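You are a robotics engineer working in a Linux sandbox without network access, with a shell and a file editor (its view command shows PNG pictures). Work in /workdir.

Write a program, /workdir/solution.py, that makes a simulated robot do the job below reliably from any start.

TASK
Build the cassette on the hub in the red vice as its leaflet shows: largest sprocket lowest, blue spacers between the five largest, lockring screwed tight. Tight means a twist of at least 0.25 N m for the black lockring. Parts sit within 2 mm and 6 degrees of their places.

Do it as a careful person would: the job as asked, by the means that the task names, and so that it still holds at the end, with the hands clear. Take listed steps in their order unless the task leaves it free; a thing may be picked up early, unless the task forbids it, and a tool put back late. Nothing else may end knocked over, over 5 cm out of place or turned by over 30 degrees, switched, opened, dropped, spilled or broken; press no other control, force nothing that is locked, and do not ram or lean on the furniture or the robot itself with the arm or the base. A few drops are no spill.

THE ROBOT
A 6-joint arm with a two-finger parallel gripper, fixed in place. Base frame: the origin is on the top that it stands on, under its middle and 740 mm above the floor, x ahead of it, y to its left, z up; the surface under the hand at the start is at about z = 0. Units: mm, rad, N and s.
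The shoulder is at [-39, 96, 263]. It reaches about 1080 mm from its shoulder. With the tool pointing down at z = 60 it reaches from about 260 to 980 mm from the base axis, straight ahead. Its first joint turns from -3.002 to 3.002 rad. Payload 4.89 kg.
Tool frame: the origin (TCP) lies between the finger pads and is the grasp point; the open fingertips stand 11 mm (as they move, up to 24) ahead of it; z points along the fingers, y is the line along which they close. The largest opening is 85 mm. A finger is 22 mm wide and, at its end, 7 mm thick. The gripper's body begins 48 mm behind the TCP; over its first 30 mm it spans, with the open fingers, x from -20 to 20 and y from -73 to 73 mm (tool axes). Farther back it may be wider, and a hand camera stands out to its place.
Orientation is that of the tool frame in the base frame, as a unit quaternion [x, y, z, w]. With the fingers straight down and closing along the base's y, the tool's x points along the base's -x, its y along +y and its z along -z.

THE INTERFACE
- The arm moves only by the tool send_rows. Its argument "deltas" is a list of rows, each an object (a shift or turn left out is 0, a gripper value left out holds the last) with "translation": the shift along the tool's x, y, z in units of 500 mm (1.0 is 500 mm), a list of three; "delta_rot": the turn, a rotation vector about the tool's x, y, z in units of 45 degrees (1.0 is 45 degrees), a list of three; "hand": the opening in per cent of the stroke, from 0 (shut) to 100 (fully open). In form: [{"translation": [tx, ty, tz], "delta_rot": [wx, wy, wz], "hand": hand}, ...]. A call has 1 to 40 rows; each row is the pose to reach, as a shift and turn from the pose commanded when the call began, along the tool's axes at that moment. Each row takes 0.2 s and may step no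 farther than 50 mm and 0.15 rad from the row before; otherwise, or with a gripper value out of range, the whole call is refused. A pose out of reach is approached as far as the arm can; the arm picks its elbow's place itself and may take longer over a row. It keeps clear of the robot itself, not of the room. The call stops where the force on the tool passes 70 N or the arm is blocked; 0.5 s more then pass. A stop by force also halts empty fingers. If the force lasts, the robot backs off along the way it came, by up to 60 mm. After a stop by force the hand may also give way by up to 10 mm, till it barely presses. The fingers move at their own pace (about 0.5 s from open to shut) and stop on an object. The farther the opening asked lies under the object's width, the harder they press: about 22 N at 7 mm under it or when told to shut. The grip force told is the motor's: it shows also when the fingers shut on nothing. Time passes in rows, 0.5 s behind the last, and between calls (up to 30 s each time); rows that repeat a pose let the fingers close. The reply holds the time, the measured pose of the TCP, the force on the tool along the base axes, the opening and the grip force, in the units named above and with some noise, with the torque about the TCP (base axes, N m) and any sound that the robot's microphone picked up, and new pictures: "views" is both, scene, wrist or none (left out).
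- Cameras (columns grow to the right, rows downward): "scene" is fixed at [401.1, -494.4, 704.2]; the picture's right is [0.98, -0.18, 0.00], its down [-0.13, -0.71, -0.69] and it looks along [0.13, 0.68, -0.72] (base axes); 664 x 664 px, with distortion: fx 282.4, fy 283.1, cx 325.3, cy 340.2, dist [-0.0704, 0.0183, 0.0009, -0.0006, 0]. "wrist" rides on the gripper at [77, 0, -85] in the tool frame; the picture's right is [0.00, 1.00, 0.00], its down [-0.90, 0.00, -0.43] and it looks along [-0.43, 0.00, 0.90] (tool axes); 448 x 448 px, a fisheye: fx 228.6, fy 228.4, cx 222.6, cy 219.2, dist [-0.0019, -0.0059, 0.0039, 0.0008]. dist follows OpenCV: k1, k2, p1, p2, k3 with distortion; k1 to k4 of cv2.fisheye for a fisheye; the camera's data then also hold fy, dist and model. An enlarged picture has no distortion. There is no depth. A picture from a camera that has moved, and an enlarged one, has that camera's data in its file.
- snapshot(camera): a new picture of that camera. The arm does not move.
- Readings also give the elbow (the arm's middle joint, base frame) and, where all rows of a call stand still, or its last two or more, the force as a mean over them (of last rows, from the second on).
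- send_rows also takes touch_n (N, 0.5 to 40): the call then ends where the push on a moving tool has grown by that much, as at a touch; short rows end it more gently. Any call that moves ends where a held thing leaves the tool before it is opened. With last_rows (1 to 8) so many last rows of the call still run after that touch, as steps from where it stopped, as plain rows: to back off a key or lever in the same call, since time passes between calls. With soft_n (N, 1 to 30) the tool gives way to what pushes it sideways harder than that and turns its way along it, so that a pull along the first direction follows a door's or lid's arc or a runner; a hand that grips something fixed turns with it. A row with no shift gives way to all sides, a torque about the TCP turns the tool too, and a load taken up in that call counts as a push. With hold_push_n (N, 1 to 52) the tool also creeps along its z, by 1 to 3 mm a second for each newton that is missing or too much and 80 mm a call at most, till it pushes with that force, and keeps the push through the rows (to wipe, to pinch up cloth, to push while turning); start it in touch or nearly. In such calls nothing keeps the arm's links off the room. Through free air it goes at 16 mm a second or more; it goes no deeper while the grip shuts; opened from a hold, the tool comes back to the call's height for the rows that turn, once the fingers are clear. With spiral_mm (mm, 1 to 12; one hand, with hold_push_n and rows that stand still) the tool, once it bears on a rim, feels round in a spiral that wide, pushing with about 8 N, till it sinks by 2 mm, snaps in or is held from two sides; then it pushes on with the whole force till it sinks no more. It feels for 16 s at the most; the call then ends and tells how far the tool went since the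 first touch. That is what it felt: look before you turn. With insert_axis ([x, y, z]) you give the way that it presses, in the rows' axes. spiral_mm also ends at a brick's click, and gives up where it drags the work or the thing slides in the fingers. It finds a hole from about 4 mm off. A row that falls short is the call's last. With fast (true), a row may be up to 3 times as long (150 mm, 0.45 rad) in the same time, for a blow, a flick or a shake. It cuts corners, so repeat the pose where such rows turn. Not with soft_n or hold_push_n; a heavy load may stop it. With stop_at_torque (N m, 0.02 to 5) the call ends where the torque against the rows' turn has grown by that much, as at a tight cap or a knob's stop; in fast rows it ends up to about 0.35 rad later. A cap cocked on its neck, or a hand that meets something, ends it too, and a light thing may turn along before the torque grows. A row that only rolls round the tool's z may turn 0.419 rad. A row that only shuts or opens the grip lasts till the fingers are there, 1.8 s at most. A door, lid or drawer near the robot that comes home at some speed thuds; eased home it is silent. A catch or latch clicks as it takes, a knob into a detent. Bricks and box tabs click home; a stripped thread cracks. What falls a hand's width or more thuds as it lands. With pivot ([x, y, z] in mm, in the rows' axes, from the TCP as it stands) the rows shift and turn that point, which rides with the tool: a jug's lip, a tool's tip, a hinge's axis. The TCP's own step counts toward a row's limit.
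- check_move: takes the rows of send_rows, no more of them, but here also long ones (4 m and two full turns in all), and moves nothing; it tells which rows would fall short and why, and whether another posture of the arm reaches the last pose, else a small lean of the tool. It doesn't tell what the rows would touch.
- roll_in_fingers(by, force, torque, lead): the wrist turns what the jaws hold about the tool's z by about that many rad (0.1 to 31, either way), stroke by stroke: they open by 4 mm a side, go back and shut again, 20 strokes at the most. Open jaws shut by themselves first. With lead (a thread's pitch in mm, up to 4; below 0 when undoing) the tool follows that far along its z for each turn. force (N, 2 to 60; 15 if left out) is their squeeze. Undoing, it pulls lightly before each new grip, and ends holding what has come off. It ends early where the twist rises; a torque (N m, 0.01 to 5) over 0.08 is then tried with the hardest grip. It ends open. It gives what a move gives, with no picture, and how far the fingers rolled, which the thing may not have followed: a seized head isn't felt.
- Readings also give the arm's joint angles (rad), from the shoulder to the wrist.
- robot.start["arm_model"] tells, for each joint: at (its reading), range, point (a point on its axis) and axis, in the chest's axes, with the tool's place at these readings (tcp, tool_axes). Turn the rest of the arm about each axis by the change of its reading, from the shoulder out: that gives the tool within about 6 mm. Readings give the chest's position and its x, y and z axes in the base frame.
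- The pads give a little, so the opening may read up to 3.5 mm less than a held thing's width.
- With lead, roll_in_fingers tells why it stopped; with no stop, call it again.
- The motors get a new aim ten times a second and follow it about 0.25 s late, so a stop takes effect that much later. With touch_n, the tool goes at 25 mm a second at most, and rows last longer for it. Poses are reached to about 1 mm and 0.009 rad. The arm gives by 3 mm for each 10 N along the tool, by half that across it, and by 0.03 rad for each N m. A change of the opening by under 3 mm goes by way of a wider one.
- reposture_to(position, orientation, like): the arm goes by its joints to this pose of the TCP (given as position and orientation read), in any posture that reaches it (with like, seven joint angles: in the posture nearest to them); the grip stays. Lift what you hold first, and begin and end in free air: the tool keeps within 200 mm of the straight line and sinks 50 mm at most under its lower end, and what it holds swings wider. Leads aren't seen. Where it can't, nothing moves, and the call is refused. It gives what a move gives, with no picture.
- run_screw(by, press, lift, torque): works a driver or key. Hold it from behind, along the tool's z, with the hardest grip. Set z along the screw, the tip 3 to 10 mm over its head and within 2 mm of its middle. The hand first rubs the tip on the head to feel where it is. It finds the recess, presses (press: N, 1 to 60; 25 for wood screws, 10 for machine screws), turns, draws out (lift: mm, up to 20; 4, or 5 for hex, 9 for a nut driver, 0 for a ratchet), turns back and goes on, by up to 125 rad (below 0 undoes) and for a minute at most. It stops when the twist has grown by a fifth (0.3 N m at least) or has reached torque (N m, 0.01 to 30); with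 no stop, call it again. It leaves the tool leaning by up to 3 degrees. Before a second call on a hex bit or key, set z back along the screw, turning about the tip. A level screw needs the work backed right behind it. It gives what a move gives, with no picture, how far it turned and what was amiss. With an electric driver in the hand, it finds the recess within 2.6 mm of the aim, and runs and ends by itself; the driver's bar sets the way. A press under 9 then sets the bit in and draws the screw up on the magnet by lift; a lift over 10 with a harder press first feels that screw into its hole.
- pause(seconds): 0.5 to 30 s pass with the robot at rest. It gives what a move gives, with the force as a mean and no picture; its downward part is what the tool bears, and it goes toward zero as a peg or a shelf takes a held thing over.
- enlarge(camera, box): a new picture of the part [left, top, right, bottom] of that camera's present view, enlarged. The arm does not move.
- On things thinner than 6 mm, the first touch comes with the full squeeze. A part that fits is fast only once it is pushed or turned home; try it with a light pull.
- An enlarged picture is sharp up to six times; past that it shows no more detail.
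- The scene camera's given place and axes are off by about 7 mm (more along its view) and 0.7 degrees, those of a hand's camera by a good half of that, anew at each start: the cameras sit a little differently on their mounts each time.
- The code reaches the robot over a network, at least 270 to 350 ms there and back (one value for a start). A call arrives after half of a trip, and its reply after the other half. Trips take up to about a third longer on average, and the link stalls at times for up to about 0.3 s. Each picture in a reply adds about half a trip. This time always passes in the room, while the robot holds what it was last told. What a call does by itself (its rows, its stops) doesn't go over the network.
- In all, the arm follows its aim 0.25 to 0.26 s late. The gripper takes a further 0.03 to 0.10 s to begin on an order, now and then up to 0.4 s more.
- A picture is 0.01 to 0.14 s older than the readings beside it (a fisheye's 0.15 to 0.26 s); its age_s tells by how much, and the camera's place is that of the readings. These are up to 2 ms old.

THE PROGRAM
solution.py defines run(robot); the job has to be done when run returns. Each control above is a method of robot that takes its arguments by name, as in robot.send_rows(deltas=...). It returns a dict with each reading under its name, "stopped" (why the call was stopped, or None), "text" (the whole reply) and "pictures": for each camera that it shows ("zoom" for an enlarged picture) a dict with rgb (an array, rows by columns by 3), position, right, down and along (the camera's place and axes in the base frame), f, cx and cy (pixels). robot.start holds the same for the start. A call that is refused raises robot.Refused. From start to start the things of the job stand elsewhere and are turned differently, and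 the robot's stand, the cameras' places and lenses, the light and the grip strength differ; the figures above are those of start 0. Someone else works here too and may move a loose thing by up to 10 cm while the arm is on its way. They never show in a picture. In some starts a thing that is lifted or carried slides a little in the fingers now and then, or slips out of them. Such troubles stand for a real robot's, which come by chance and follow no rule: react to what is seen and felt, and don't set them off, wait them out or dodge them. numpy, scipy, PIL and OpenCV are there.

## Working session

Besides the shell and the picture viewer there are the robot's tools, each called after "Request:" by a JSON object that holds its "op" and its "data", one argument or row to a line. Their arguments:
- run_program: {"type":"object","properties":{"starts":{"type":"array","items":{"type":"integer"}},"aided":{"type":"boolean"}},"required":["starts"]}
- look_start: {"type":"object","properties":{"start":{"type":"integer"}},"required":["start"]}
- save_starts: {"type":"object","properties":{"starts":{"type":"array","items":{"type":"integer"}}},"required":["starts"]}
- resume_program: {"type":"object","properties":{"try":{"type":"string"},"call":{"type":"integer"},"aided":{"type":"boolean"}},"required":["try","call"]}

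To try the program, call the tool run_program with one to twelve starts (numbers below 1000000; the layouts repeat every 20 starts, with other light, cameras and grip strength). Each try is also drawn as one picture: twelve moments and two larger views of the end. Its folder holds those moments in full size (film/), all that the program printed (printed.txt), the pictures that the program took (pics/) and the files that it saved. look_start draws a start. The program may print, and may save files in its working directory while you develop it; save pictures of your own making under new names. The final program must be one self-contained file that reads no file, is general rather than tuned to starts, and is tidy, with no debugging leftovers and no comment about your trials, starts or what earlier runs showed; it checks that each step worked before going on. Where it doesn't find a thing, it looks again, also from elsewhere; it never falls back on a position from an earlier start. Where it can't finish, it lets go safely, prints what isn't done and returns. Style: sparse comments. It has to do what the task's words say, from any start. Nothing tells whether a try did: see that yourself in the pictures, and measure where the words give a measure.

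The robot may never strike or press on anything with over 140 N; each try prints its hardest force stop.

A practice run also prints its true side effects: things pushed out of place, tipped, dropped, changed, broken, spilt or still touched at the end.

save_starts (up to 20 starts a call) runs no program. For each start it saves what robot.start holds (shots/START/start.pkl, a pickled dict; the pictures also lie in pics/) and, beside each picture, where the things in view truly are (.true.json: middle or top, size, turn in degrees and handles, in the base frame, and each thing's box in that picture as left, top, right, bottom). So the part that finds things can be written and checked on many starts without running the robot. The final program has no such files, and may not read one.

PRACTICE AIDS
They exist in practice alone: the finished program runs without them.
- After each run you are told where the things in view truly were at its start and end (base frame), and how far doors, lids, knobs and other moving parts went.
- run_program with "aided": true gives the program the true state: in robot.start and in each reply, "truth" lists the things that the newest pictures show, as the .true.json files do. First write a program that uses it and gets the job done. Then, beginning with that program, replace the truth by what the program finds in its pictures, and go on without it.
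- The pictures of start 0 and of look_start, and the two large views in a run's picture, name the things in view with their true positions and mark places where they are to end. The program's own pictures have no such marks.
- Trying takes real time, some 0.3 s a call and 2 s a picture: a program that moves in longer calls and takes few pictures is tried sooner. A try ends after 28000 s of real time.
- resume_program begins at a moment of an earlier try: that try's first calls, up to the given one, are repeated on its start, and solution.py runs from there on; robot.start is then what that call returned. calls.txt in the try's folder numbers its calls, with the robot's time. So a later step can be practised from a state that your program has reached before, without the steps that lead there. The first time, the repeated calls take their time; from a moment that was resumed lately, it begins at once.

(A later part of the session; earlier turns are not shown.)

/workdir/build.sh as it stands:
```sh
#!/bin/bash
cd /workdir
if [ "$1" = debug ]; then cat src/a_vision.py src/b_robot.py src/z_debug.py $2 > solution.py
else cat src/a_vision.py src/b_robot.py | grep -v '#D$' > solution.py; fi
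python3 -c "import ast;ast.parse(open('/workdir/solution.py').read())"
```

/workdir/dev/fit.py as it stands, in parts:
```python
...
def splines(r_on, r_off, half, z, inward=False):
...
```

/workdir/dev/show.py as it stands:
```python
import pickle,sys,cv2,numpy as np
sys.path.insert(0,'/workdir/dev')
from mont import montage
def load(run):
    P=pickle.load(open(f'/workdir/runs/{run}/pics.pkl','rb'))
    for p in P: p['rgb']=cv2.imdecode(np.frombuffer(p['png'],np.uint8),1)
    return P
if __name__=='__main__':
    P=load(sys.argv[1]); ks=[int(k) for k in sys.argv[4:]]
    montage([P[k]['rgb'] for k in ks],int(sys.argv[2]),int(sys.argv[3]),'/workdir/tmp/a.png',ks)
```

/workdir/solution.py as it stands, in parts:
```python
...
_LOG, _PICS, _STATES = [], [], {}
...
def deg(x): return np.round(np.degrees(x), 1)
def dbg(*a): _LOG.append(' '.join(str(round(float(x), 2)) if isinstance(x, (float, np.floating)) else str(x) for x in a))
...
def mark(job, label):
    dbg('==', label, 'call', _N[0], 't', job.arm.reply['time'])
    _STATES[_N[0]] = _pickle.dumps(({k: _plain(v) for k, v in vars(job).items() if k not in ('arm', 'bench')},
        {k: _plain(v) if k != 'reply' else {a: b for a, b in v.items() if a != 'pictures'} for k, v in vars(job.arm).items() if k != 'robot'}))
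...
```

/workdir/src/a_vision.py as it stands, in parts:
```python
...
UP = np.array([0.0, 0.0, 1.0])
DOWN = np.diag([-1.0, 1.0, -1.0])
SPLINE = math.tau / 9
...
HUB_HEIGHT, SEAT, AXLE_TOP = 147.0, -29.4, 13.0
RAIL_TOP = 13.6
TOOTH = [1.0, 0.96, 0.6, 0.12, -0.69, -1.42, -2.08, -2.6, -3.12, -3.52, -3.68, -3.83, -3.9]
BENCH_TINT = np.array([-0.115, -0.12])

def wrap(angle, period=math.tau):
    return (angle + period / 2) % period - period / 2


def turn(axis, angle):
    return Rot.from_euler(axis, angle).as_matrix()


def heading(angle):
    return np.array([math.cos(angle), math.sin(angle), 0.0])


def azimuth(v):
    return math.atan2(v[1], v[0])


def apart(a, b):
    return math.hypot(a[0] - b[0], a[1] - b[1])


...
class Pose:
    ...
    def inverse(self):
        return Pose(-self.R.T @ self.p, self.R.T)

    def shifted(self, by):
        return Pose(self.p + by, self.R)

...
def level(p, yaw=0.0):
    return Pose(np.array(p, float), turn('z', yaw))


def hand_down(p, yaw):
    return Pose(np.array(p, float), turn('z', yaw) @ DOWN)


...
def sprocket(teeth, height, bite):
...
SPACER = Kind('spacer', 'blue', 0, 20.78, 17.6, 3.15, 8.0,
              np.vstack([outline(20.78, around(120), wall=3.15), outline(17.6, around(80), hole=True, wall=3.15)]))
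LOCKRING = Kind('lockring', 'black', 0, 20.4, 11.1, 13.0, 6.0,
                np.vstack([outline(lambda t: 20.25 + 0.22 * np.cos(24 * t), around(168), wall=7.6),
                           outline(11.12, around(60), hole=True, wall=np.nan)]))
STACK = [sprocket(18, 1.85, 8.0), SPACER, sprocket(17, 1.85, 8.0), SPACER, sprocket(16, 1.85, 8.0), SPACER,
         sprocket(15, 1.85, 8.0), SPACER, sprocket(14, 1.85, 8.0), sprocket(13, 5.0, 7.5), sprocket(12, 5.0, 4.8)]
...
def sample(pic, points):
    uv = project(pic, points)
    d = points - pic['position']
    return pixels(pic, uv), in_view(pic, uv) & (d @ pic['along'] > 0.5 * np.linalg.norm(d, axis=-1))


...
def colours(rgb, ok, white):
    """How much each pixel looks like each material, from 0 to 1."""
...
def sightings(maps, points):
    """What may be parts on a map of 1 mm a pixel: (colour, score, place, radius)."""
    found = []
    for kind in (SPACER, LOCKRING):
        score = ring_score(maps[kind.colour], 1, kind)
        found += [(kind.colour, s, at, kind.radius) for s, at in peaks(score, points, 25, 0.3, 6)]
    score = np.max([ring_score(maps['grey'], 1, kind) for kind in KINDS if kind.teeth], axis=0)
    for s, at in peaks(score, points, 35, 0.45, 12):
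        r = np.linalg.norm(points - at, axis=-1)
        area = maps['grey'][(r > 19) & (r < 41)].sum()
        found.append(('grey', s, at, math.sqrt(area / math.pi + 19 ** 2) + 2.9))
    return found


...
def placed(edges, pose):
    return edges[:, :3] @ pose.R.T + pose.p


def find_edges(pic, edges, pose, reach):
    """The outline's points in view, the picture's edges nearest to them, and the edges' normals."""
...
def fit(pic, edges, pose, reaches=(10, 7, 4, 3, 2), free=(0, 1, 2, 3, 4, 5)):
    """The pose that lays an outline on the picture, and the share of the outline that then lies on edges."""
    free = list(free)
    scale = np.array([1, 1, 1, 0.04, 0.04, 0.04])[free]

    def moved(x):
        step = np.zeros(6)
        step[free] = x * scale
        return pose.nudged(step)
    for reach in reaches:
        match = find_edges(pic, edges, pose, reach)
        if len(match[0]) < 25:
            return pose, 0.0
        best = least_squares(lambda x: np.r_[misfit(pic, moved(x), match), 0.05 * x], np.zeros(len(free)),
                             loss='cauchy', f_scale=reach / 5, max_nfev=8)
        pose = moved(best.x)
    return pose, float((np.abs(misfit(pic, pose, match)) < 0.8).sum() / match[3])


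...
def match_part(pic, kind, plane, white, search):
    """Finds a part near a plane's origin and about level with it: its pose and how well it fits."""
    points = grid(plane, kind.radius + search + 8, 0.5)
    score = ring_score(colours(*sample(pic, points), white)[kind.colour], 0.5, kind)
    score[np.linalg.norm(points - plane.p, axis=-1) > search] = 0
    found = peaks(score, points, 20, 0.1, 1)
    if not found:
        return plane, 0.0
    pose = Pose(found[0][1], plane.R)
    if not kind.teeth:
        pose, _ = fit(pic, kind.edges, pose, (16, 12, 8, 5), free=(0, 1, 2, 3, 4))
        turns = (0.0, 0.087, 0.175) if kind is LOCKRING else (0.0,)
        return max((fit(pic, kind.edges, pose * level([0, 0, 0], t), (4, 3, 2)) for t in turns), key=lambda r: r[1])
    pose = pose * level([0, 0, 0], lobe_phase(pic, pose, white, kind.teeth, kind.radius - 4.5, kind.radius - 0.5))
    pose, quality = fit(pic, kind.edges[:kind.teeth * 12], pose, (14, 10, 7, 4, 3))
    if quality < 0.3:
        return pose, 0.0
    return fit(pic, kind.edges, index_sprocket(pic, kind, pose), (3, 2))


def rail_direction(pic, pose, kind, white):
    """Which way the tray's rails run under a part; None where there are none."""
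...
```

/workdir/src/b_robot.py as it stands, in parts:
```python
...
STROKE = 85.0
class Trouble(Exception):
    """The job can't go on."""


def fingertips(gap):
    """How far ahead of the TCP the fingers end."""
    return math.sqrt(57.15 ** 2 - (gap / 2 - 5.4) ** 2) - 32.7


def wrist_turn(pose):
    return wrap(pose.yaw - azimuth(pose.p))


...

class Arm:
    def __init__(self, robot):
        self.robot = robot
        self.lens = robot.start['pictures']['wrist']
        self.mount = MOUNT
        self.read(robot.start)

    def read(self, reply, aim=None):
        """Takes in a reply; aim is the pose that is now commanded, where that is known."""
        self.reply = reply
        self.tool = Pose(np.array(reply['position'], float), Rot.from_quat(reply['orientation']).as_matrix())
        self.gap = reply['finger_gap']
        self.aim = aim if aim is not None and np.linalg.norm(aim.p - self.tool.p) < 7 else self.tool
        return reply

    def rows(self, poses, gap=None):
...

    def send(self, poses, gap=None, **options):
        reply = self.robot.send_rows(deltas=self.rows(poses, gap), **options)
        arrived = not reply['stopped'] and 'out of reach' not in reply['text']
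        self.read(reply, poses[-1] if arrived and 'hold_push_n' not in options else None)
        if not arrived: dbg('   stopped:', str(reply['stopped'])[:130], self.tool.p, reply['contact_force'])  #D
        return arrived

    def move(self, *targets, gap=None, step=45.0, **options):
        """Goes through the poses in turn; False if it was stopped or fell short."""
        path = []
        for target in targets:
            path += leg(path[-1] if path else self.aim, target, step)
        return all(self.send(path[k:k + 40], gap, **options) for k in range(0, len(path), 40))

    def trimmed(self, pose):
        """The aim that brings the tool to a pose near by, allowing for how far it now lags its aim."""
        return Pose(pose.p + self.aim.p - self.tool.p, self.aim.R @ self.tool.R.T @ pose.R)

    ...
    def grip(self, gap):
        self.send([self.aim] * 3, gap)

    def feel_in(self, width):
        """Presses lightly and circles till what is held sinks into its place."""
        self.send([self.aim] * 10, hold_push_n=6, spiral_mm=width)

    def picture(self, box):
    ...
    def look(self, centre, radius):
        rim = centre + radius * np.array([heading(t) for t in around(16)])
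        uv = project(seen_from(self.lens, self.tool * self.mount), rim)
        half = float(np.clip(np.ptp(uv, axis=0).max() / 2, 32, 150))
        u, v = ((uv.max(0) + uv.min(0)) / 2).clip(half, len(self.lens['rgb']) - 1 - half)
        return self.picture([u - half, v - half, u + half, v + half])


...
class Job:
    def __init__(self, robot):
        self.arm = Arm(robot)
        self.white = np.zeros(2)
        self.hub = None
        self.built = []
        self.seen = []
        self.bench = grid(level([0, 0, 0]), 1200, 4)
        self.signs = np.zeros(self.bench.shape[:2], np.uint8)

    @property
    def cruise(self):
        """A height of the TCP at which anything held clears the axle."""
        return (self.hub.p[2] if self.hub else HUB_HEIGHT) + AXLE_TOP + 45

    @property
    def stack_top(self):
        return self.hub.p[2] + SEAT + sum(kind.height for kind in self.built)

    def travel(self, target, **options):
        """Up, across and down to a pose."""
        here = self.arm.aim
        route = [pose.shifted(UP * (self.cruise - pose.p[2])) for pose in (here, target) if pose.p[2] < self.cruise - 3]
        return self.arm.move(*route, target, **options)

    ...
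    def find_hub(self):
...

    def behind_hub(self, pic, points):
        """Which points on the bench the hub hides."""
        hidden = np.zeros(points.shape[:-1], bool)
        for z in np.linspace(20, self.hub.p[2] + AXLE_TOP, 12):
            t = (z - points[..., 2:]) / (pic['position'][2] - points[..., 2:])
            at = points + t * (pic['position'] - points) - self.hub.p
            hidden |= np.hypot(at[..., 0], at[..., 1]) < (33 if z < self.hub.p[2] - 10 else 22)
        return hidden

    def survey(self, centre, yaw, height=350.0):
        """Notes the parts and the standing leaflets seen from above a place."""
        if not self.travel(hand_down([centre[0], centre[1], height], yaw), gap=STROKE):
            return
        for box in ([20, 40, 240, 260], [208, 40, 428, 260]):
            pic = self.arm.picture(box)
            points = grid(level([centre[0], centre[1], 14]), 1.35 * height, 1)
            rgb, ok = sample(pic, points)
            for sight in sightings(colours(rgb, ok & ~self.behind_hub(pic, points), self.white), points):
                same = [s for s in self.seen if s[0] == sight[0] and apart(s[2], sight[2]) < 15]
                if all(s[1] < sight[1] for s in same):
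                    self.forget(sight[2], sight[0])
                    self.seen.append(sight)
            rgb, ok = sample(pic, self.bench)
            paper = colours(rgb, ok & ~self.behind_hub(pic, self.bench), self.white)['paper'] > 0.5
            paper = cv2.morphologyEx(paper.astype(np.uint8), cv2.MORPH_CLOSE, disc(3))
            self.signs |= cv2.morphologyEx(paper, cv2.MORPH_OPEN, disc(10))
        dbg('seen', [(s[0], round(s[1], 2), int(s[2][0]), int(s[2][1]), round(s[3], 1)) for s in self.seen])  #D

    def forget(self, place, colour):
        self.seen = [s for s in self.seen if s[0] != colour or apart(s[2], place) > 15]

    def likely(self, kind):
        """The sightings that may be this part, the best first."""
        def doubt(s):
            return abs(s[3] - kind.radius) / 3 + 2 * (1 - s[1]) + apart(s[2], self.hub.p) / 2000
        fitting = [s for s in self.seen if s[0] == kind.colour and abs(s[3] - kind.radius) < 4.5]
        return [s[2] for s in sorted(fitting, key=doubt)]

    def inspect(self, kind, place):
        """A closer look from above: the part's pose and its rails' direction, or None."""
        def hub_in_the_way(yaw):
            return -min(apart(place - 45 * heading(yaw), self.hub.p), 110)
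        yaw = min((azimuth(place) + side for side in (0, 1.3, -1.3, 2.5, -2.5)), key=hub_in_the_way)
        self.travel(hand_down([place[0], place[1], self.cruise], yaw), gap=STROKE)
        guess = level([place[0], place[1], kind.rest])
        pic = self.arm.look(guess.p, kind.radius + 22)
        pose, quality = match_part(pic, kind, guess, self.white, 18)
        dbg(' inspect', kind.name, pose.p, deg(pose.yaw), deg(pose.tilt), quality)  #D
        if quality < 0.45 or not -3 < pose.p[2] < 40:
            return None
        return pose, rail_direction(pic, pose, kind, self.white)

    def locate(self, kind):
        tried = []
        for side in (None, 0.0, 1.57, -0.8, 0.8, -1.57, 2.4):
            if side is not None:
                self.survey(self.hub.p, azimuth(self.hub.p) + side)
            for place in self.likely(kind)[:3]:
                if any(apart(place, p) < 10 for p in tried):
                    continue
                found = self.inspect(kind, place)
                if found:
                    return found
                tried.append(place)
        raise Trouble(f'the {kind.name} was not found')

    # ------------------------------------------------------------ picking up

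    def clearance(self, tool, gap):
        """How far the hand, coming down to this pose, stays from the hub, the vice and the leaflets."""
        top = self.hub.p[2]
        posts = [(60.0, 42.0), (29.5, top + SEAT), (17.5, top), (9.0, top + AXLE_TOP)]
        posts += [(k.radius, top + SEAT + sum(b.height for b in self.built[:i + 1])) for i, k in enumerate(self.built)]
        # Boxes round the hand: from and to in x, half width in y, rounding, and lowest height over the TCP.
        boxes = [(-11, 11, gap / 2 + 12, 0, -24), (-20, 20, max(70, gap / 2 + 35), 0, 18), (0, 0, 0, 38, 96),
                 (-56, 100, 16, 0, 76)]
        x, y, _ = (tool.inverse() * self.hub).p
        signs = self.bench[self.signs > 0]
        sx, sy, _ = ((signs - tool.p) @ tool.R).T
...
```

```bash
cd /workdir && python3 - <<'EOF'
s=open('src/a_vision.py').read()
s=s.replace("math.sqrt(area / math.pi + 19 ** 2) + 2.9","math.sqrt(area / math.pi + 19 ** 2) + 1.4")
s=s.replace('''RAIL_TOP = 13.6
''','''RAIL_TOP = 13.6
THREAD_PITCH, LOCKRING_HOME = 1.05, 8.8
''')
s=s.replace('''    @property
    def rest(self):''','''    @property
    def rim(self):
        return self.edges[np.hypot(self.edges[:, 0], self.edges[:, 1]) > self.bore + 1.5]

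    @property
    def rest(self):''')
s=s.replace("fit(pic, kind.edges[:kind.teeth * 12], pose, (14, 10, 7, 4, 3))","fit(pic, kind.rim, pose, (14, 10, 7, 4, 3))")
open('src/a_vision.py','w').write(s)

s=open('src/b_robot.py').read()
s=s.replace('''    """The job can't go on."""
''','''    """The job can't go on."""


class Mishap(Exception):
    """This attempt at a part has failed."""
''')
old=s[s.index("    def send(self, poses"):s.index("    def move(self")]
new='''    def send(self, poses, gap=None, **options):
        start = self.aim
        reply = self.robot.send_rows(deltas=self.rows(poses, gap), **options)
        arrived = not reply['stopped'] and 'out of reach' not in reply['text']
        aim = poses[-1] if arrived and 'hold_push_n' not in options else None
        if "on the row's line" in reply['text']:
            aim = nearest([start] + poses, np.array(reply['position']))
        self.read(reply, aim)
        if not arrived: dbg('   stopped:', str(reply['stopped'])[:60], self.tool.p, reply['contact_force'])  #D
        if 'sound' in reply['text'] or 'heard' in reply['text']: dbg('   SOUND', [l for l in reply['text'].split('\\n') if 'sound' in l or 'heard' in l])  #D
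        return arrived

'''
s=s.replace(old,new)
s=s.replace('''class Arm:
''','''def nearest(path, point):
    """The pose on a path that lies nearest to a point."""
    poses = [Pose(a.p + (b.p - a.p) * t, b.R) for a, b in zip(path, path[1:]) for t in np.linspace(0, 1, 21)]
    return min(poses, key=lambda pose: np.linalg.norm(pose.p - point))


class Arm:
''')
s=s.replace('''        self.send([self.aim] * 10, hold_push_n=6, spiral_mm=width)
''','''        self.send([self.aim] * 10, hold_push_n=6, spiral_mm=width, insert_axis=(-self.aim.R[2]).tolist())

    def roll(self, by, **options):
        return self.read(self.robot.roll_in_fingers(by=by, lead=math.copysign(THREAD_PITCH, by), **options))
''')

old=s[s.index("    def behind_hub(self"):s.index("    def survey(self")]
new='''    def posts(self):
        """The vice, the hub and what is on it as round posts: radius and height."""
        top = self.hub.p[2]
        heights = top + SEAT + np.cumsum([kind.height for kind in self.built])
        return [(29.5, top + SEAT - 4), (17.5, top + 0.6), (9.0, top + AXLE_TOP),
                *zip([kind.radius for kind in self.built], heights)]

    def behind_hub(self, pic, points, margin=4.0):
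        """Which points the hub hides."""
        hidden = np.zeros(points.shape[:-1], bool)
        eye = pic['position'] - points
        across = self.hub.p[:2] - points[..., :2]
        for radius, height in self.posts():
            last = (height - points[..., 2]) / eye[..., 2]
            t = np.clip((across * eye[..., :2]).sum(-1) / (eye[..., :2] ** 2).sum(-1).clip(1e-6), 0, last)
            hidden |= (last > 0.005) & (np.linalg.norm(across - t[..., None] * eye[..., :2], axis=-1) < radius + margin)
        return hidden

'''
s=s.replace(old,new)

old=s[s.index("    def inspect(self"):]
new='''    def inspect(self, kind, place):
        """A closer look from above: the part's pose and the picture, or None."""
        def hub_in_the_way(yaw):
            return -min(apart(place - 45 * heading(yaw), self.hub.p), 110)
        yaw = min((azimuth(place) + side for side in (0, 1.3, -1.3, 2.5, -2.5)), key=hub_in_the_way)
        self.travel(hand_down([place[0], place[1], self.cruise], yaw), gap=STROKE)
        guess = level([place[0], place[1], kind.rest])
        pic = self.arm.look(guess.p, kind.radius + 22)
        pose, quality = match_part(pic, kind, guess, self.white, 18)
        if quality < 0.7:
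            lower = match_part(pic, kind, level([place[0], place[1], kind.height + 3]), self.white, 18)
            pose, quality = max((pose, quality), lower, key=lambda r: r[1])
        dbg(' inspect', kind.name, pose.p, deg(pose.yaw), deg(pose.tilt), quality)  #D
        return (pose, pic) if quality > 0.45 and -3 < pose.p[2] < 60 else None

    def locate(self, kind):
        tried = []
        for side in (None, 0.0, 1.57, -0.8, 0.8, -1.57, 2.4):
            if side is not None:
                self.survey(self.hub.p, azimuth(self.hub.p) + side)
            for place in self.likely(kind)[:3]:
                if any(apart(place, p) < 10 for p in tried):
                    continue
                found = self.inspect(kind, place)
                if found:
                    return found
                tried.append(place)
        raise Trouble(f'the {kind.name} was not found')

    # ------------------------------------------------------------ picking up

    def clearance(self, tool, gap):
        """How far the hand, coming down to this pose, stays from the hub, the vice and the leaflets."""
        # Boxes round the hand: from and to in x, half width in y, rounding, and lowest height over the TCP.
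        boxes = [(-11, 11, gap / 2 + 12, 0, -24), (-20, 20, max(70, gap / 2 + 35), 0, 18), (0, 0, 0, 38, 96),
                 (-56, 100, 16, 0, 76)]
        flat = hand_down(tool.p, tool.yaw)
        x, y, _ = (flat.inverse() * self.hub).p
        signs = self.bench[self.signs > 0]
        sx, sy, _ = ((signs - flat.p) @ flat.R).T
        least = 100.0
        for x0, x1, half, rounding, low in boxes:
            def distance(x, y):
                return np.hypot(x - np.clip(x, x0, x1), y - np.clip(y, -half, half)) - rounding
            z = tool.p[2] + low
            least = min([least] + [distance(x, y) - r for r, height in [VICE, *self.posts()] if height > z - 3])
            if len(signs):
                least = min(least, distance(sx, sy).min() + 0.35 * z - 4)
        return float(least)

    @staticmethod
    def grasp_pose(kind, part, yaw):
        """The hand comes straight down, or square to a part that lies aslant."""
        normal = part.R[:, 2] if part.tilt > 0.07 else UP
        lean = Rot.align_vectors([normal], [UP])[0].as_matrix()
        return Pose(part.p + normal * (fingertips(kind.width) - kind.bite), lean @ turn('z', yaw) @ DOWN)

    def plan_grasp(self, kind, part, pic):
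        """The hand's turn: pads on the tips of two teeth, clear of the rails and of what stands near."""
        rails = rail_direction(pic, part, kind, self.white) if abs(part.p[2] - RAIL_TOP - kind.height) < 6 else None
        if kind.teeth:
            yaws = [part.yaw + side + k * math.tau / kind.teeth
                    for k in range(kind.teeth) for side in (math.pi / 2, -math.pi / 2)]
        else:
            yaws = (rails or 0.0) + np.arange(36) * math.tau / 36
        out = kind.radius + np.linspace(2, 13, 6)
        tips = np.array([[x, y, 0] for x in np.linspace(-11, 11, 9) for y in np.r_[out, -out]])

        def merit(yaw):
            tool = self.grasp_pose(kind, part, yaw)
            score = min(self.clearance(tool, kind.width + 10), 25) - 3 * abs(wrist_turn(tool))
            score -= 100 * (abs(wrist_turn(tool)) > 2.6)
            if kind.teeth:
                score -= 15 * (abs(wrap(yaw + self.hub.yaw - part.yaw - azimuth(self.hub.p))) > 2.4)
            if rails is not None:
                off = abs(wrap(yaw - rails, math.pi))
                score -= 5 * off + 10 * max(0.0, 14 - (kind.width / 2 * math.cos(off) - 11 * math.sin(off)))
            under = colours(*sample(pic, (tips @ tool.R.T + part.p)[None]), self.white)
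            return score - 40 * (1 - (under['bench'] + under['wood']).mean())
        yaw = max(yaws, key=merit)
        dbg(' plan', deg(yaw), 'rails', None if rails is None else deg(rails), 'merit', merit(yaw))  #D
        return yaw

    def pick(self, kind):
        """Takes up a part and gives its pose in the hand."""
        arm = self.arm
        part, pic = self.locate(kind)
        yaw = self.plan_grasp(kind, part, pic)
        opening = min(kind.width + 10, STROKE)
        grasp = self.grasp_pose(kind, part, yaw)
        self.travel(grasp.shifted(UP * (self.cruise - grasp.p[2])), gap=opening)
        guard = {'touch_n': 8} if self.clearance(grasp, opening) < 15 else {}
        if not arm.move(grasp.shifted(-25 * grasp.R[:, 2]), **guard):
            raise Mishap('the way to it is blocked')
        seen, quality = match_part(arm.look(part.p, kind.radius + 8), kind, part, self.white, 6)
        dbg(' again', seen.p, deg(seen.yaw), deg(seen.tilt), quality)  #D
        if quality < 0.4 or (kind.teeth and abs(wrap(seen.yaw - part.yaw, math.tau / kind.teeth)) > 0.06):
            raise Mishap('it has moved')
        self.grasp = grasp = self.grasp_pose(kind, seen, yaw)
        back = -grasp.R[:, 2]
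        arm.move(grasp.shifted(8 * back), step=4, touch_n=4)
        # The fingers reach farther as they shut, so near the ground the open ones first feel for it.
        growth = fingertips(kind.width) - fingertips(opening)
        near_ground = seen.p[2] < kind.rest - 3 or seen.tilt > 0.07
        reached = arm.move(arm.trimmed(grasp.shifted(-growth * back * near_ground)), step=2, touch_n=4)
        if (seen.p - arm.tool.p) @ back + fingertips(kind.width if reached else opening) < 0.5:
            raise Mishap('the fingers do not get down beside it')
        if near_ground or not reached:
            arm.move(arm.aim.shifted((growth - 0.5) * back), step=2)
        arm.grip(0)
        dbg(' gripped', arm.gap, kind.width, arm.reply['grip_force'], arm.tool.p - grasp.p, arm.reply['contact_force'])  #D
        if not self.holding(kind):
            arm.grip(opening)
            raise Mishap('the grip missed')
        self.forget(part.p, kind.colour)
        held = arm.tool.inverse() * seen
        held.p[1] = 0.0
        self.carry(kind, arm.move(arm.aim.shifted(12 * UP), step=4))
        return held

    def holding(self, kind):
        return kind.width - 6 < self.arm.gap < 2 * kind.radius + 2 and self.arm.reply['grip_force'] > 5

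    def carry(self, kind, arrived):
        if not self.holding(kind):
            raise Mishap('it slipped out')
        if not arrived:
            raise Mishap('the arm was stopped')

    def let_go(self, kind):
        """Lays a held part back where it was taken from, and lifts the open hand clear."""
        arm = self.arm
        if self.holding(kind) and self.grasp is not None:
            self.travel(self.grasp.shifted(30 * UP))
            arm.move(self.grasp, step=3, touch_n=3)
            self.seen.append((kind.colour, 1.0, self.grasp.p, kind.radius))
            arm.grip(min(kind.width + 10, STROKE))
        elif arm.gap < 30:
            arm.grip(45)
        self.rise()

    def rise(self):
        aim = self.arm.aim
        if aim.p[2] < self.cruise - 3:
            self.arm.move(aim.shifted(UP * (self.cruise - aim.p[2])))

    # ------------------------------------------------------------ putting on

    def in_hand(self, kind, held, search):
        """Measures afresh how a part lies between the fingers."""
        arm = self.arm
        pic = arm.look((arm.tool * held).p, kind.radius + search + 2)
        guess = arm.tool * held
        pose, quality = fit(pic, kind.edges, guess, (6, 4, 3, 2))
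        if quality < 0.55:
            pose, quality = max((pose, quality), match_part(pic, kind, guess, self.white, search), key=lambda r: r[1])
        dbg(' in hand', (arm.tool.inverse() * pose).p, 'moved', (arm.tool.inverse() * pose).p - held.p, 'tilt', deg(pose.tilt), 'dyaw', deg(wrap(pose.yaw - guess.yaw)), quality, arm.gap)  #D
        if quality < 0.4:
            raise Mishap('it has shifted in the fingers')
        return arm.tool.inverse() * pose

    def onto_hub(self, kind, held, yaw, underside):
        """The tool's pose that sets the held part level on the hub's axis, its underside at that height."""
        return level([self.hub.p[0], self.hub.p[1], underside + kind.height], yaw) * held.inverse()

    def part_yaw(self, kind, held):
        """A sprocket goes on turned as the leaflet draws it, or by whole splines from that."""
        if kind.teeth:
            yaws = self.hub.yaw + SPLINE * np.array([0, 1, -1, 2, -2, 3, -3, 4, -4])
            return next(y for y in yaws if abs(wrist_turn(self.onto_hub(kind, held, y, 0))) < 2.5)
        tool = self.arm.tool
        return (tool * held).yaw + wrap(azimuth(self.hub.p) - tool.yaw)

    def lowest(self, kind, held):
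        """How low a held part's underside can go before it seats or the fingertips meet a sprocket."""
        if kind is LOCKRING:
            return self.hub.p[2] - 1.5
        overhang = fingertips(self.arm.gap) - held.p[2] - kind.height
        if self.built and self.built[-1] is SPACER:
            overhang -= SPACER.height
        return self.stack_top + (max(overhang, 0.0) if self.built else 0.0)

    def slide_on(self, kind, held):
        """Carries a part over the axle and lowers it onto the splines or into the thread."""
        arm, top = self.arm, self.hub.p[2]

        def underside():
            return (arm.tool * held).p[2] - kind.height
        over = self.onto_hub(kind, held, self.part_yaw(kind, held), top + AXLE_TOP + 14)
        self.carry(kind, self.travel(over.shifted(50 * over.R[:, 0] * [1, 1, 0])))
        held = self.in_hand(kind, held, 10)
        yaw = self.part_yaw(kind, held)
        self.carry(kind, arm.move(self.onto_hub(kind, held, yaw, top + AXLE_TOP + 8)))
        for twist in (0.0, 0.04, -0.04, 0.0):
            arm.move(self.onto_hub(kind, held, yaw + twist, top + 3), step=5, touch_n=4)
            self.carry(kind, True)
            held = self.in_hand(kind, held, 4)
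            dbg(' off', (arm.tool * held).p - self.hub.p, deg(wrap((arm.tool * held).yaw - yaw)), deg((arm.tool * held).tilt))  #D
            lowest = self.lowest(kind, held)
            arm.move(*(arm.trimmed(self.onto_hub(kind, held, yaw + twist, z)) for z in (top + 1.5, lowest - 1.5)),
                     step=2, touch_n=5)
            dbg(' lowered: top', underside() - top, 'lowest', underside() - lowest, 'xy', ((arm.tool * held).p - self.hub.p)[:2], arm.reply['contact_force'])  #D
            if underside() > lowest + 0.6 and self.holding(kind):
                arm.feel_in(2)
                dbg(' felt: top', underside() - top, 'lowest', underside() - lowest, 'xy', ((arm.tool * held).p - self.hub.p)[:2], arm.reply['contact_force'])  #D
            self.carry(kind, True)
            if kind is LOCKRING or underside() < max(top - 3, lowest + 0.9):
                arm.grip(min(kind.width + 9, STROKE))
                return yaw
        raise Mishap('it does not go on')

    def seated(self, kind, yaw):
        """Whether the picture shows the part lying flat at its height in the stack."""
        want = level([self.hub.p[0], self.hub.p[1], self.stack_top + kind.height], yaw)
        pic = self.arm.look(want.p, kind.radius + 6)
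        rim = kind.rim[~self.behind_hub(pic, placed(kind.rim, want), 0.8)]
        pose, _ = fit(pic, rim, want, (10, 8, 6), free=(2, 3, 4, 5) if kind.teeth else (2, 3, 4))
        _, quality = fit(pic, rim, pose, (5, 3, 2))
        dbg(' seated', pose.p[2] - want.p[2], 'yaw', deg(wrap(pose.yaw - yaw)), 'tilt', deg(pose.tilt), quality, len(rim))  #D
        return quality > 0.5 and abs(pose.p[2] - want.p[2]) < 1.6 and pose.tilt < 0.07

    def press_home(self, kind, yaw):
        """Pushes a part down the splines with the fingertips; whether it then lies at its height."""
        gap, top = 37.5, self.stack_top + kind.height
        tool = hand_down([self.hub.p[0], self.hub.p[1], self.hub.p[2] + AXLE_TOP + 5 + fingertips(gap)], yaw)
        self.arm.move(tool)
        self.arm.grip(gap)
        self.arm.move(self.arm.trimmed(hand_down([*tool.p[:2], top - 2 + fingertips(gap)], yaw)), step=2, touch_n=8)
        felt = self.arm.tool.p[2] - fingertips(self.arm.gap) - top
        dbg(' pressed', felt)  #D
        self.arm.move(tool, step=8)
        return abs(felt) < 1.2

    def put_on(self, kind):
        yaw = self.slide_on(kind, self.pick(kind))
        if kind is LOCKRING:
            return self.screw_down()
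        side = self.arm.aim.yaw
        if not (self.seated(kind, yaw) or any(self.press_home(kind, side + t) for t in (0, 0.8, -0.8))):
            raise Mishap('it is not seated')

    # ------------------------------------------------------------ the lockring

    def ring_height(self, guess):
        """How far the lockring's top stands over the splines."""
        pic = self.arm.look(self.hub.p + guess * UP, 30)
        ring, quality = match_part(pic, LOCKRING, level(self.hub.p + guess * UP), self.white, 4)
        dbg(' ring', ring.p - self.hub.p, deg(ring.tilt), quality)  #D
        if quality < 0.4 or apart(ring.p, self.hub.p) > 3:
            raise Mishap('it is not on the thread')
        return ring.p[2] - self.hub.p[2]

    def screw_down(self):
        arm, height = self.arm, LOCKRING.height + 0.5
        for _ in range(8):
            height = self.ring_height(height)
            tips = self.hub.p + UP * (height - 5.7)
            arm.move(arm.trimmed(hand_down(tips + UP * fingertips(LOCKRING.width), arm.aim.yaw)), step=2, touch_n=5, gap=50)
            mark(self, 'roll')  #D
            left = (height - LOCKRING_HOME) / THREAD_PITCH * math.tau
            if left > 10:
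                reply = arm.roll(min(12.5, left - 4))
            else:
                reply = arm.roll(10.0, torque=0.4)
            dbg(' rolled', reply.get('fingers rolled'), reply.get('strokes'), reply['stopped'], arm.tool.p, arm.gap)  #D
            if left <= 10 and 'torque asked for' in reply['text']:
                self.ring_height(LOCKRING_HOME)
                return
            height -= reply.get('fingers rolled', 0) / math.tau * THREAD_PITCH
        raise Trouble('the lockring did not come tight')

    def build(self):
        if self.hub is None:
            self.find_hub()
            for side in (0.0, 1.57):
                self.survey(self.hub.p, azimuth(self.hub.p) + side)
        for kind in (STACK + [LOCKRING])[len(self.built):]:
            for _ in range(6):
                mark(self, kind.name)  #D
                try:
                    self.put_on(kind)
                    break
                except Mishap as mishap:
                    print(f'Trying the {kind.name} again: {mishap}.')
                    dbg('MISHAP', mishap)  #D
                    self.let_go(kind)
            else:
                raise Trouble(f'the {kind.name} could not be fitted')
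            self.built.append(kind)
        self.rise()


def run(robot):
    job = Job(robot)
    try:
        job.build()
        print('Done.')
    except Trouble as trouble:
        print('Not done:', trouble)
'''
s=s.replace(old,new)
s=s.replace("        self.seen = []\n","        self.seen = []\n        self.grasp = None\n")
open('src/b_robot.py','w').write(s)
s=open('src/a_vision.py').read()
s=s.replace("RAIL_TOP = 13.6\n","RAIL_TOP = 13.6\nVICE = (60.0, 42.0)\n")
open('src/a_vision.py','w').write(s)
EOF
./build.sh debug
cat > dev/t2.py <<'EOF'
import sys; sys.path.insert(0,'dev')
exec(open('solution.py').read())
from show import load
P=load('013_start0')
class A: pass
job=Job.__new__(Job); job.hub=level([650.3,257.75,148.0]); job.arm=A()
for n,k in [(0,18),(1,24),(2,31),(3,37),(4,44),(5,50),(6,57),(7,63),(8,71),(9,77),(10,84),(1,25),(3,38),(2,32)]:
    job.built=STACK[:n]; job.arm.look=lambda *a: P[k]
    print(n,k,job.seated(STACK[n],0.0),_LOG[-1])
EOF
python3 dev/t2.py; grep HUB runs/013_start0/log.txt
```

```text
0 18 True  seated -0.69 yaw -0.5 tilt 1.4 0.91 162
1 24 False  seated 2.0 yaw -0.0 tilt 0.9 0.83 70
2 31 False  seated 0.49 yaw 0.0 tilt 4.2 0.65 156
3 37 False  seated 4.18 yaw 0.3 tilt 13.4 0.59 70
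4 44 False  seated 0.9 yaw -0.0 tilt 4.3 0.57 144
5 50 False  seated 2.64 yaw -0.1 tilt 13.1 0.47 70
6 57 True  seated 0.73 yaw 0.1 tilt 2.6 0.59 143
7 63 False  seated 4.82 yaw 0.2 tilt 10.4 0.44 70
8 71 False  seated -0.15 yaw 0.5 tilt 5.7 0.6 141
9 77 True  seated -0.6 yaw -1.3 tilt 3.5 0.54 143
10 84 True  seated -1.51 yaw 0.0 tilt 0.2 0.55 144
HUB [650.34 257.67 148.11] -0.0 white [ 0.03 -0.02] [pic 9] [pic 10]Traceback (most recent call last):
  File "/workdir/dev/t2.py", line 9, in <module>
    print(n,k,job.seated(STACK[n],0.0),_LOG[-1])
              ~~~~~~~~~~^^^^^^^^^^^^^^
  File "<string>", line 905, in seated
  File "<string>", line 355, in fit
  File "<string>", line 328, in find_edges
  File "<string>", line 182, in pixels
cv2.error: OpenCV(4.12.0) /io/opencv/modules/imgproc/src/imgwarp.cpp:1703: error: (-215:Assertion failed) !_map1.empty() in function 'remap'
```

```bash
cd /workdir && python3 - <<'EOF'
s=open('src/b_robot.py').read()
old=s[s.index("        pose, _ = fit(pic, rim, want, (10, 8, 6)"):s.index("        dbg(' seated'")]
new='''        if kind.teeth:
            pose, quality = fit(pic, rim, want, (10, 7, 5, 3, 2))
        else:
            pose, _ = fit(pic, rim, want, (14, 10, 8), free=(2,))
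            _, quality = fit(pic, rim, pose, (8, 5, 3, 2), free=(0, 1, 2))
'''
s=s.replace(old,new)
open('src/b_robot.py','w').write(s)
s=open('src/a_vision.py').read()
s=s.replace('''    for reach in reaches:
        match = find_edges(pic, edges, pose, reach)
        if len(match[0]) < 25:''','''    for reach in reaches:
        match = find_edges(pic, edges, pose, reach) if len(edges) >= 25 else [[]]
        if len(match[0]) < 25:''')
open('src/a_vision.py','w').write(s)
EOF
./build.sh debug; python3 dev/t2.py
```

```text
0 18 True  seated -0.28 yaw -0.1 tilt 0.0 0.91 162
1 24 False  seated 2.19 yaw 0.0 tilt 0.0 0.79 70
2 31 False  seated 2.1 yaw 0.0 tilt 2.2 0.65 156
3 37 False  seated 4.97 yaw 0.0 tilt 0.0 0.73 70
4 44 False  seated 1.58 yaw -0.2 tilt 4.9 0.57 144
5 50 False  seated 2.89 yaw 0.0 tilt 0.0 0.77 70
6 57 True  seated 1.13 yaw 0.0 tilt 2.1 0.61 143
7 63 False  seated 6.06 yaw 0.0 tilt 0.0 0.71 70
8 71 False  seated 1.17 yaw 0.3 tilt 4.4 0.58 141
9 77 True  seated 0.16 yaw -0.1 tilt 3.0 0.54 143
10 84 True  seated -0.37 yaw 0.1 tilt 1.0 0.55 144
1 25 False  seated 0.0 yaw 0.0 tilt 0.0 0.0 0
3 38 False  seated 0.0 yaw 0.0 tilt 0.0 0.0 9
2 32 True  seated -0.41 yaw -0.1 tilt 0.1 0.98 204
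```

Request:
{"op": "run_program", "data": {
  "starts": [1,4,5,6]
}}

```text
start 1: the program ran to its end; ended at 591 s after 315 calls; force stops 1, the hardest at 70 N; side effects: none; picture: runs/015_start1/film.png
truly, at the start (base frame, mm): eighteen-tooth sprocket middle [204.0, 382.0, 15.0], turned 44.0 degrees; sprocket spacer middle [371.0, 753.0, 15.0], turned 46.0 degrees; seventeen-tooth sprocket middle [131.0, 458.0, 15.0], turned 44.0 degrees; sprocket spacer middle [534.0, 713.0, 15.0], turned 46.0 degrees; sixteen-tooth sprocket middle [61.0, 532.0, 15.0], turned 44.0 degrees; sprocket spacer middle [480.0, 765.0, 15.0], turned 46.0 degrees; fifteen-tooth sprocket middle [276.0, 450.0, 15.0], turned 44.0 degrees; sprocket spacer middle [426.0, 817.0, 15.0], turned 46.0 degrees; fourteen-tooth sprocket middle [204.0, 527.0, 15.0], turned 44.0 degrees; thirteen-tooth sprocket middle [133.0, 601.0, 16.0], turned 44.0 degrees; twelve-tooth sprocket middle [468.0, 659.0, 16.0], turned 46.0 degrees; black lockring middle [273.0, 748.0, 7.0], turned 42.0 degrees; sprocket rest middle [168.0, 492.0, 7.0], turned 44.0 degrees; gear ring middle [15.0, 380.0, 15.0], turned 45.0 degrees; planet cage middle [79.0, 316.0, 14.0], turned 45.0 degrees; ball ring middle [-49.0, 444.0, 8.0], turned 45.0 degrees
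truly, at the end (base frame, mm): eighteen-tooth sprocket middle [277.0, 642.0, 119.0], turned 45.0 degrees; seventeen-tooth sprocket middle [277.0, 642.0, 124.0], turned 45.0 degrees; sixteen-tooth sprocket middle [277.0, 642.0, 129.0], turned 45.0 degrees; fifteen-tooth sprocket middle [277.0, 642.0, 133.0], turned 44.0 degrees; fourteen-tooth sprocket middle [277.0, 642.0, 138.0], turned 45.0 degrees; thirteen-tooth sprocket middle [277.0, 642.0, 142.0], turned 46.0 degrees; twelve-tooth sprocket middle [354.0, 659.0, 6.0], turned 159.0 degrees; black lockring middle [273.0, 748.0, 7.0], turned 42.0 degrees; spacer rest middle [476.0, 756.0, 7.0], turned 53.0 degrees; sprocket rest middle [168.0, 492.0, 7.0], turned 44.0 degrees; leaflet middle [123.0, 869.0, 133.0], turned 48.0 degrees; valve core box middle [574.0, 819.0, 12.0], turned 40.0 degrees; puncture kit middle [648.0, 751.0, 11.0], turned 131.0 degrees; rim tape box middle [623.0, 889.0, 12.0], turned 49.0 degrees; chain box middle [729.0, 656.0, 14.0], turned 138.0 degrees; brake pad box middle [697.0, 822.0, 15.0], turned 136.0 degrees
Trying the 12-tooth sprocket again: the grip missed.
Trying the 12-tooth sprocket again: it has shifted in the fingers.
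Trying the 12-tooth sprocket again: it has shifted in the fingers.
Trying the 12-tooth sprocket again: the grip missed.
Trying the 12-tooth sprocket again: it has shifted in the fingers.
Trying the 12-tooth sprocket again: the grip missed.
Not done: the 12-tooth sprocket could not be fitted

start 4: the program ran to its end; ended at 574 s after 271 calls; force stops 0; side effects: none; picture: runs/015_start4/film.png
truly, at the start (base frame, mm): eighteen-tooth sprocket middle [318.0, 403.0, 15.0], turned 67.0 degrees; sprocket spacer middle [382.0, 718.0, 15.0], turned 23.0 degrees; seventeen-tooth sprocket middle [222.0, 445.0, 15.0], turned 67.0 degrees; sprocket spacer middle [516.0, 618.0, 15.0], turned 23.0 degrees; sixteen-tooth sprocket middle [127.0, 485.0, 15.0], turned 67.0 degrees; sprocket spacer middle [487.0, 687.0, 15.0], turned 23.0 degrees; fifteen-tooth sprocket middle [357.0, 495.0, 15.0], turned 67.0 degrees; sprocket spacer middle [458.0, 756.0, 15.0], turned 23.0 degrees; fourteen-tooth sprocket middle [261.0, 537.0, 15.0], turned 67.0 degrees; thirteen-tooth sprocket middle [166.0, 577.0, 16.0], turned 67.0 degrees; twelve-tooth sprocket middle [434.0, 594.0, 16.0], turned 23.0 degrees; black lockring middle [315.0, 822.0, 7.0], turned -50.0 degrees
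truly, at the end (base frame, mm): eighteen-tooth sprocket middle [277.0, 642.0, 119.0], turned 45.0 degrees; seventeen-tooth sprocket middle [277.0, 642.0, 124.0], turned 45.0 degrees; sixteen-tooth sprocket middle [276.0, 642.0, 129.0], turned 45.0 degrees; fifteen-tooth sprocket middle [277.0, 642.0, 134.0], turned 45.0 degrees; fourteen-tooth sprocket middle [277.0, 642.0, 139.0], turned 46.0 degrees; thirteen-tooth sprocket middle [276.0, 642.0, 142.0], turned 45.0 degrees; twelve-tooth sprocket middle [276.0, 642.0, 147.0], turned 46.0 degrees; black lockring middle [277.0, 642.0, 150.0], turned 158.0 degrees; sprocket rest middle [241.0, 491.0, 7.0], turned 67.0 degrees; spacer rest middle [448.0, 670.0, 7.0], turned 23.0 degrees; leaflet middle [46.0, 817.0, 133.0], turned 44.0 degrees; valve core box middle [573.0, 819.0, 12.0], turned 40.0 degrees; gear ring middle [15.0, 380.0, 15.0], turned 45.0 degrees; ball ring middle [-49.0, 444.0, 8.0], turned 45.0 degrees; planet cage middle [79.0, 316.0, 14.0], turned 45.0 degrees; puncture kit middle [648.0, 752.0, 11.0], turned 131.0 degrees
Done.

start 5: the program ran to its end; ended at 569 s after 253 calls; force stops 0; side effects: none; picture: runs/015_start5/film.png
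truly, at the start (base frame, mm): eighteen-tooth sprocket middle [338.0, 154.0, 15.0], turned -2.0 degrees; sprocket spacer middle [727.0, 274.0, 15.0], turned -35.0 degrees; seventeen-tooth sprocket middle [342.0, 259.0, 15.0], turned -2.0 degrees; sprocket spacer middle [714.0, 106.0, 15.0], turned -35.0 degrees; sixteen-tooth sprocket middle [345.0, 362.0, 15.0], turned -2.0 degrees; sprocket spacer middle [757.0, 168.0, 15.0], turned -35.0 degrees; fifteen-tooth sprocket middle [438.0, 151.0, 15.0], turned -2.0 degrees; sprocket spacer middle [800.0, 229.0, 15.0], turned -35.0 degrees; fourteen-tooth sprocket middle [441.0, 256.0, 15.0], turned -2.0 degrees; thirteen-tooth sprocket middle [445.0, 359.0, 16.0], turned -2.0 degrees; twelve-tooth sprocket middle [650.0, 163.0, 16.0], turned -35.0 degrees; black lockring middle [685.0, 399.0, 7.0], turned 33.0 degrees
truly, at the end (base frame, mm): eighteen-tooth sprocket middle [550.0, 258.0, 119.0], turned 0.0 degrees; seventeen-tooth sprocket middle [550.0, 258.0, 124.0], turned 0.0 degrees; sixteen-tooth sprocket middle [550.0, 258.0, 129.0], turned -1.0 degrees; fifteen-tooth sprocket middle [550.0, 258.0, 134.0], turned 0.0 degrees; fourteen-tooth sprocket middle [550.0, 258.0, 139.0], turned 1.0 degrees; thirteen-tooth sprocket middle [550.0, 258.0, 142.0], turned 0.0 degrees; twelve-tooth sprocket middle [550.0, 258.0, 147.0], turned 0.0 degrees; black lockring middle [550.0, 258.0, 150.0], turned -150.0 degrees; sprocket rest middle [391.0, 258.0, 7.0], turned -2.0 degrees; spacer rest middle [722.0, 192.0, 7.0], turned -35.0 degrees; leaflet middle [521.0, 547.0, 133.0], turned 0.0 degrees; valve core box middle [885.0, 173.0, 12.0], turned -5.0 degrees; gear ring middle [180.0, 258.0, 15.0], turned 0.0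 degrees; ball ring middle [180.0, 348.0, 8.0], turned 0.0 degrees; planet cage middle [180.0, 168.0, 14.0], turned 0.0 degrees; puncture kit middle [890.0, 73.0, 11.0], turned 86.0 degrees
Done.

start 6: the program ran to its end; ended at 360 s after 211 calls; force stops 0; side effects: none; picture: runs/015_start6/film.png
truly, at the start (base frame, mm): eighteen-tooth sprocket middle [471.0, 91.0, 15.0], turned 13.0 degrees; sprocket spacer middle [674.0, 180.0, 15.0], turned 17.0 degrees; seventeen-tooth sprocket middle [448.0, 194.0, 15.0], turned 13.0 degrees; sprocket spacer middle [798.0, 67.0, 15.0], turned 17.0 degrees; sixteen-tooth sprocket middle [426.0, 294.0, 15.0], turned 13.0 degrees; sprocket spacer middle [776.0, 139.0, 15.0], turned 17.0 degrees; fifteen-tooth sprocket middle [569.0, 113.0, 15.0], turned 13.0 degrees; sprocket spacer middle [753.0, 210.0, 15.0], turned 17.0 degrees; fourteen-tooth sprocket middle [546.0, 215.0, 15.0], turned 13.0 degrees; thirteen-tooth sprocket middle [523.0, 316.0, 16.0], turned 13.0 degrees; twelve-tooth sprocket middle [714.0, 51.0, 16.0], turned 17.0 degrees; black lockring middle [790.0, 313.0, 7.0], turned -19.0 degrees; leaflet middle [74.0, 542.0, 133.0], turned 0.0 degrees
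truly, at the end (base frame, mm): eighteen-tooth sprocket middle [649.0, 258.0, 119.0], turned 0.0 degrees; sprocket spacer middle [674.0, 180.0, 15.0], turned 17.0 degrees; seventeen-tooth sprocket middle [649.0, 258.0, 124.0], turned 0.0 degrees; sixteen-tooth sprocket middle [649.0, 258.0, 129.0], turned 0.0 degrees; fifteen-tooth sprocket middle [649.0, 258.0, 134.0], turned -2.0 degrees; fourteen-tooth sprocket middle [546.0, 215.0, 15.0], turned 13.0 degrees; thirteen-tooth sprocket middle [523.0, 316.0, 16.0], turned 13.0 degrees; twelve-tooth sprocket middle [714.0, 51.0, 16.0], turned 17.0 degrees; black lockring middle [790.0, 313.0, 7.0], turned -19.0 degrees; spacer rest middle [735.0, 126.0, 7.0], turned 17.0 degrees; sprocket rest middle [497.0, 205.0, 7.0], turned 13.0 degrees; leaflet middle [634.0, 521.0, 133.0], turned 2.0 degrees; valve core box middle [984.0, 173.0, 12.0], turned -5.0 degrees; puncture kit middle [989.0, 73.0, 11.0], turned 86.0 degrees; chain box middle [979.0, -52.0, 14.0], turned 93.0 degrees; rim tape box middle [1069.0, 188.0, 12.0], turned 4.0 degrees
Trying the spacer again: the fingers do not get down beside it.
Trying the spacer again: the fingers do not get down beside it.
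Trying the spacer again: the fingers do not get down beside it.
Trying the spacer again: the fingers do not get down beside it.
Trying the spacer again: the fingers do not get down beside it.
Trying the spacer again: the fingers do not get down beside it.
Not done: the spacer could not be fitted
```

```bash
cd /workdir; for d in runs/015_*; do echo "#### $d"; cat $d/printed.txt; grep -E "MISHAP|SOUND|HUB|pressed|rolled| ring|felt" $d/log.txt | cut -c1-170; done
```

```text
#### runs/015_start1
Trying the 12-tooth sprocket again: the grip missed.
Trying the 12-tooth sprocket again: it has shifted in the fingers.
Trying the 12-tooth sprocket again: it has shifted in the fingers.
Trying the 12-tooth sprocket again: the grip missed.
Trying the 12-tooth sprocket again: it has shifted in the fingers.
Trying the 12-tooth sprocket again: the grip missed.
Not done: the 12-tooth sprocket could not be fitted
HUB [276.82 641.71 148.12] 45.3 white [0.01 0.05] [pic 9] [pic 10]
 felt: top -30.14 lowest -0.74 xy [ 0.45 -0.51] [-1.1, 1.5, 0.3] [pic 17]
 felt: top -23.87 lowest -0.6 xy [-0.64 -0.32] [0.8, 0.1, 1.2] [pic 22]
 felt: top -20.81 lowest 0.14 xy [ 0.26 -0.28] [-0.2, 0.4, 1.5] [pic 27]
 pressed -0.79
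 felt: top -16.87 lowest -0.38 xy [0.38 0.02] [0.6, -0.4, 1.0] [pic 37]
 felt: top -9.32 lowest -1.02 xy [-0.31 -0.63] [0.7, 0.5, 0.3] [pic 52]
 pressed -1.53
 pressed -0.93
 felt: top -6.58 lowest -0.94 xy [ 0.76 -0.46] [-0.9, 0.9, 1.1] [pic 57]
 felt: top -6.51 lowest -0.81 xy [-0.01  0.08] [-0.2, -1.4, 1.8] [pic 62]
MISHAP the grip missed
MISHAP it has shifted in the fingers
MISHAP it has shifted in the fingers
MISHAP the grip missed
MISHAP it has shifted in the fingers
   SOUND ['heard: thud']
MISHAP the grip missed
#### runs/015_start4
Done.
HUB [276.71 641.76 147.9 ] 45.2 white [ 0.03 -0.02] [pic 9] [pic 10]
 felt: top -14.04 lowest -0.43 xy [ 0.11 -0.86] [-0.3, 0.0, 0.8] [pic 43]
 felt: top 0.13 lowest 1.63 xy [-0.06 -0.04] [0.6, 0.2, 0.6] [pic 85]
 ring [ 0.16 -0.12 13.04] 1.3 0.78
 rolled 12.5 6 None [276.4 642.  176.2] 61.1 [pic 86]
 ring [ 0.1  -0.08 11.14] 1.5 0.75
 rolled 10.0 5 None [276.3 641.9 175.7] 61.0 [pic 87]
 ring [-0.23 -0.55  9.54] 0.7 0.74
 rolled 5.95 6 the twist at the wrist rose to the torque asked for [276.6 642.1 174.5] 61.1 [pic 88]
 ring [ 0.   -0.15  8.85] 1.3 0.69
#### runs/015_start5
Done.
HUB [549.91 258.14 147.84] -0.1 white [ 0.01 -0.01] [pic 9] [pic 10]
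 felt: top -29.83 lowest -0.43 xy [-0.02 -0.45] [0.1, -0.1, 1.4] [pic 17]
 felt: top -17.37 lowest -0.23 xy [ 0.36 -0.31] [-0.8, 0.6, 1.9] [pic 37]
 felt: top -0.22 lowest 1.28 xy [-0.33 -0.35] [0.2, -0.2, 0.5] [pic 72]
 ring [-0.23 -0.09 13.11] 1.5 0.79
 rolled 12.5 6 None [550.1 257.9 176.6] 60.8 [pic 73]
 ring [-0.01 -0.08 11.06] 1.5 0.7
 rolled 9.49 5 None [549.8 258.2 175.2] 61.0 [pic 74]
 ring [-0.21 -0.03  9.29] 0.5 0.71
 rolled 10.0 9 None [550.5 258.2 174.2] 60.5 [pic 75]
 ring [0.08 0.07 8.73] 1.3 0.67
 rolled 0.04 2 the twist at the wrist rose to the torque asked for [549.3 258.4 173.1] 59.9 [pic 76]
 ring [0.13 0.15 8.71] 1.2 0.74
#### runs/015_start6
Trying the spacer again: the fingers do not get down beside it.
Trying the spacer again: the fingers do not get down beside it.
Trying the spacer again: the fingers do not get down beside it.
Trying the spacer again: the fingers do not get down beside it.
Trying the spacer again: the fingers do not get down beside it.
Trying the spacer again: the fingers do not get down beside it.
Not done: the spacer could not be fitted
HUB [649.39 257.89 147.68] 0.2 white [ 0.06 -0.05] [pic 9] [pic 10]
 felt: top -6.15 lowest 14.04 xy [-0.38 -0.57] [-0.2, -0.5, -0.9] [pic 27]
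 felt: top -13.8 lowest -0.65 xy [-0.39 -0.3 ] [0.0, 0.1, 1.6] [pic 43]
 pressed -1.09
 felt: top -11.92 lowest -0.32 xy [0.34 0.4 ] [-0.4, 0.0, 1.3] [pic 49]
MISHAP the fingers do not get down beside it
MISHAP the fingers do not get down beside it
MISHAP the fingers do not get down beside it
MISHAP the fingers do not get down beside it
MISHAP the fingers do not get down beside it
MISHAP the fingers do not get down beside it
```

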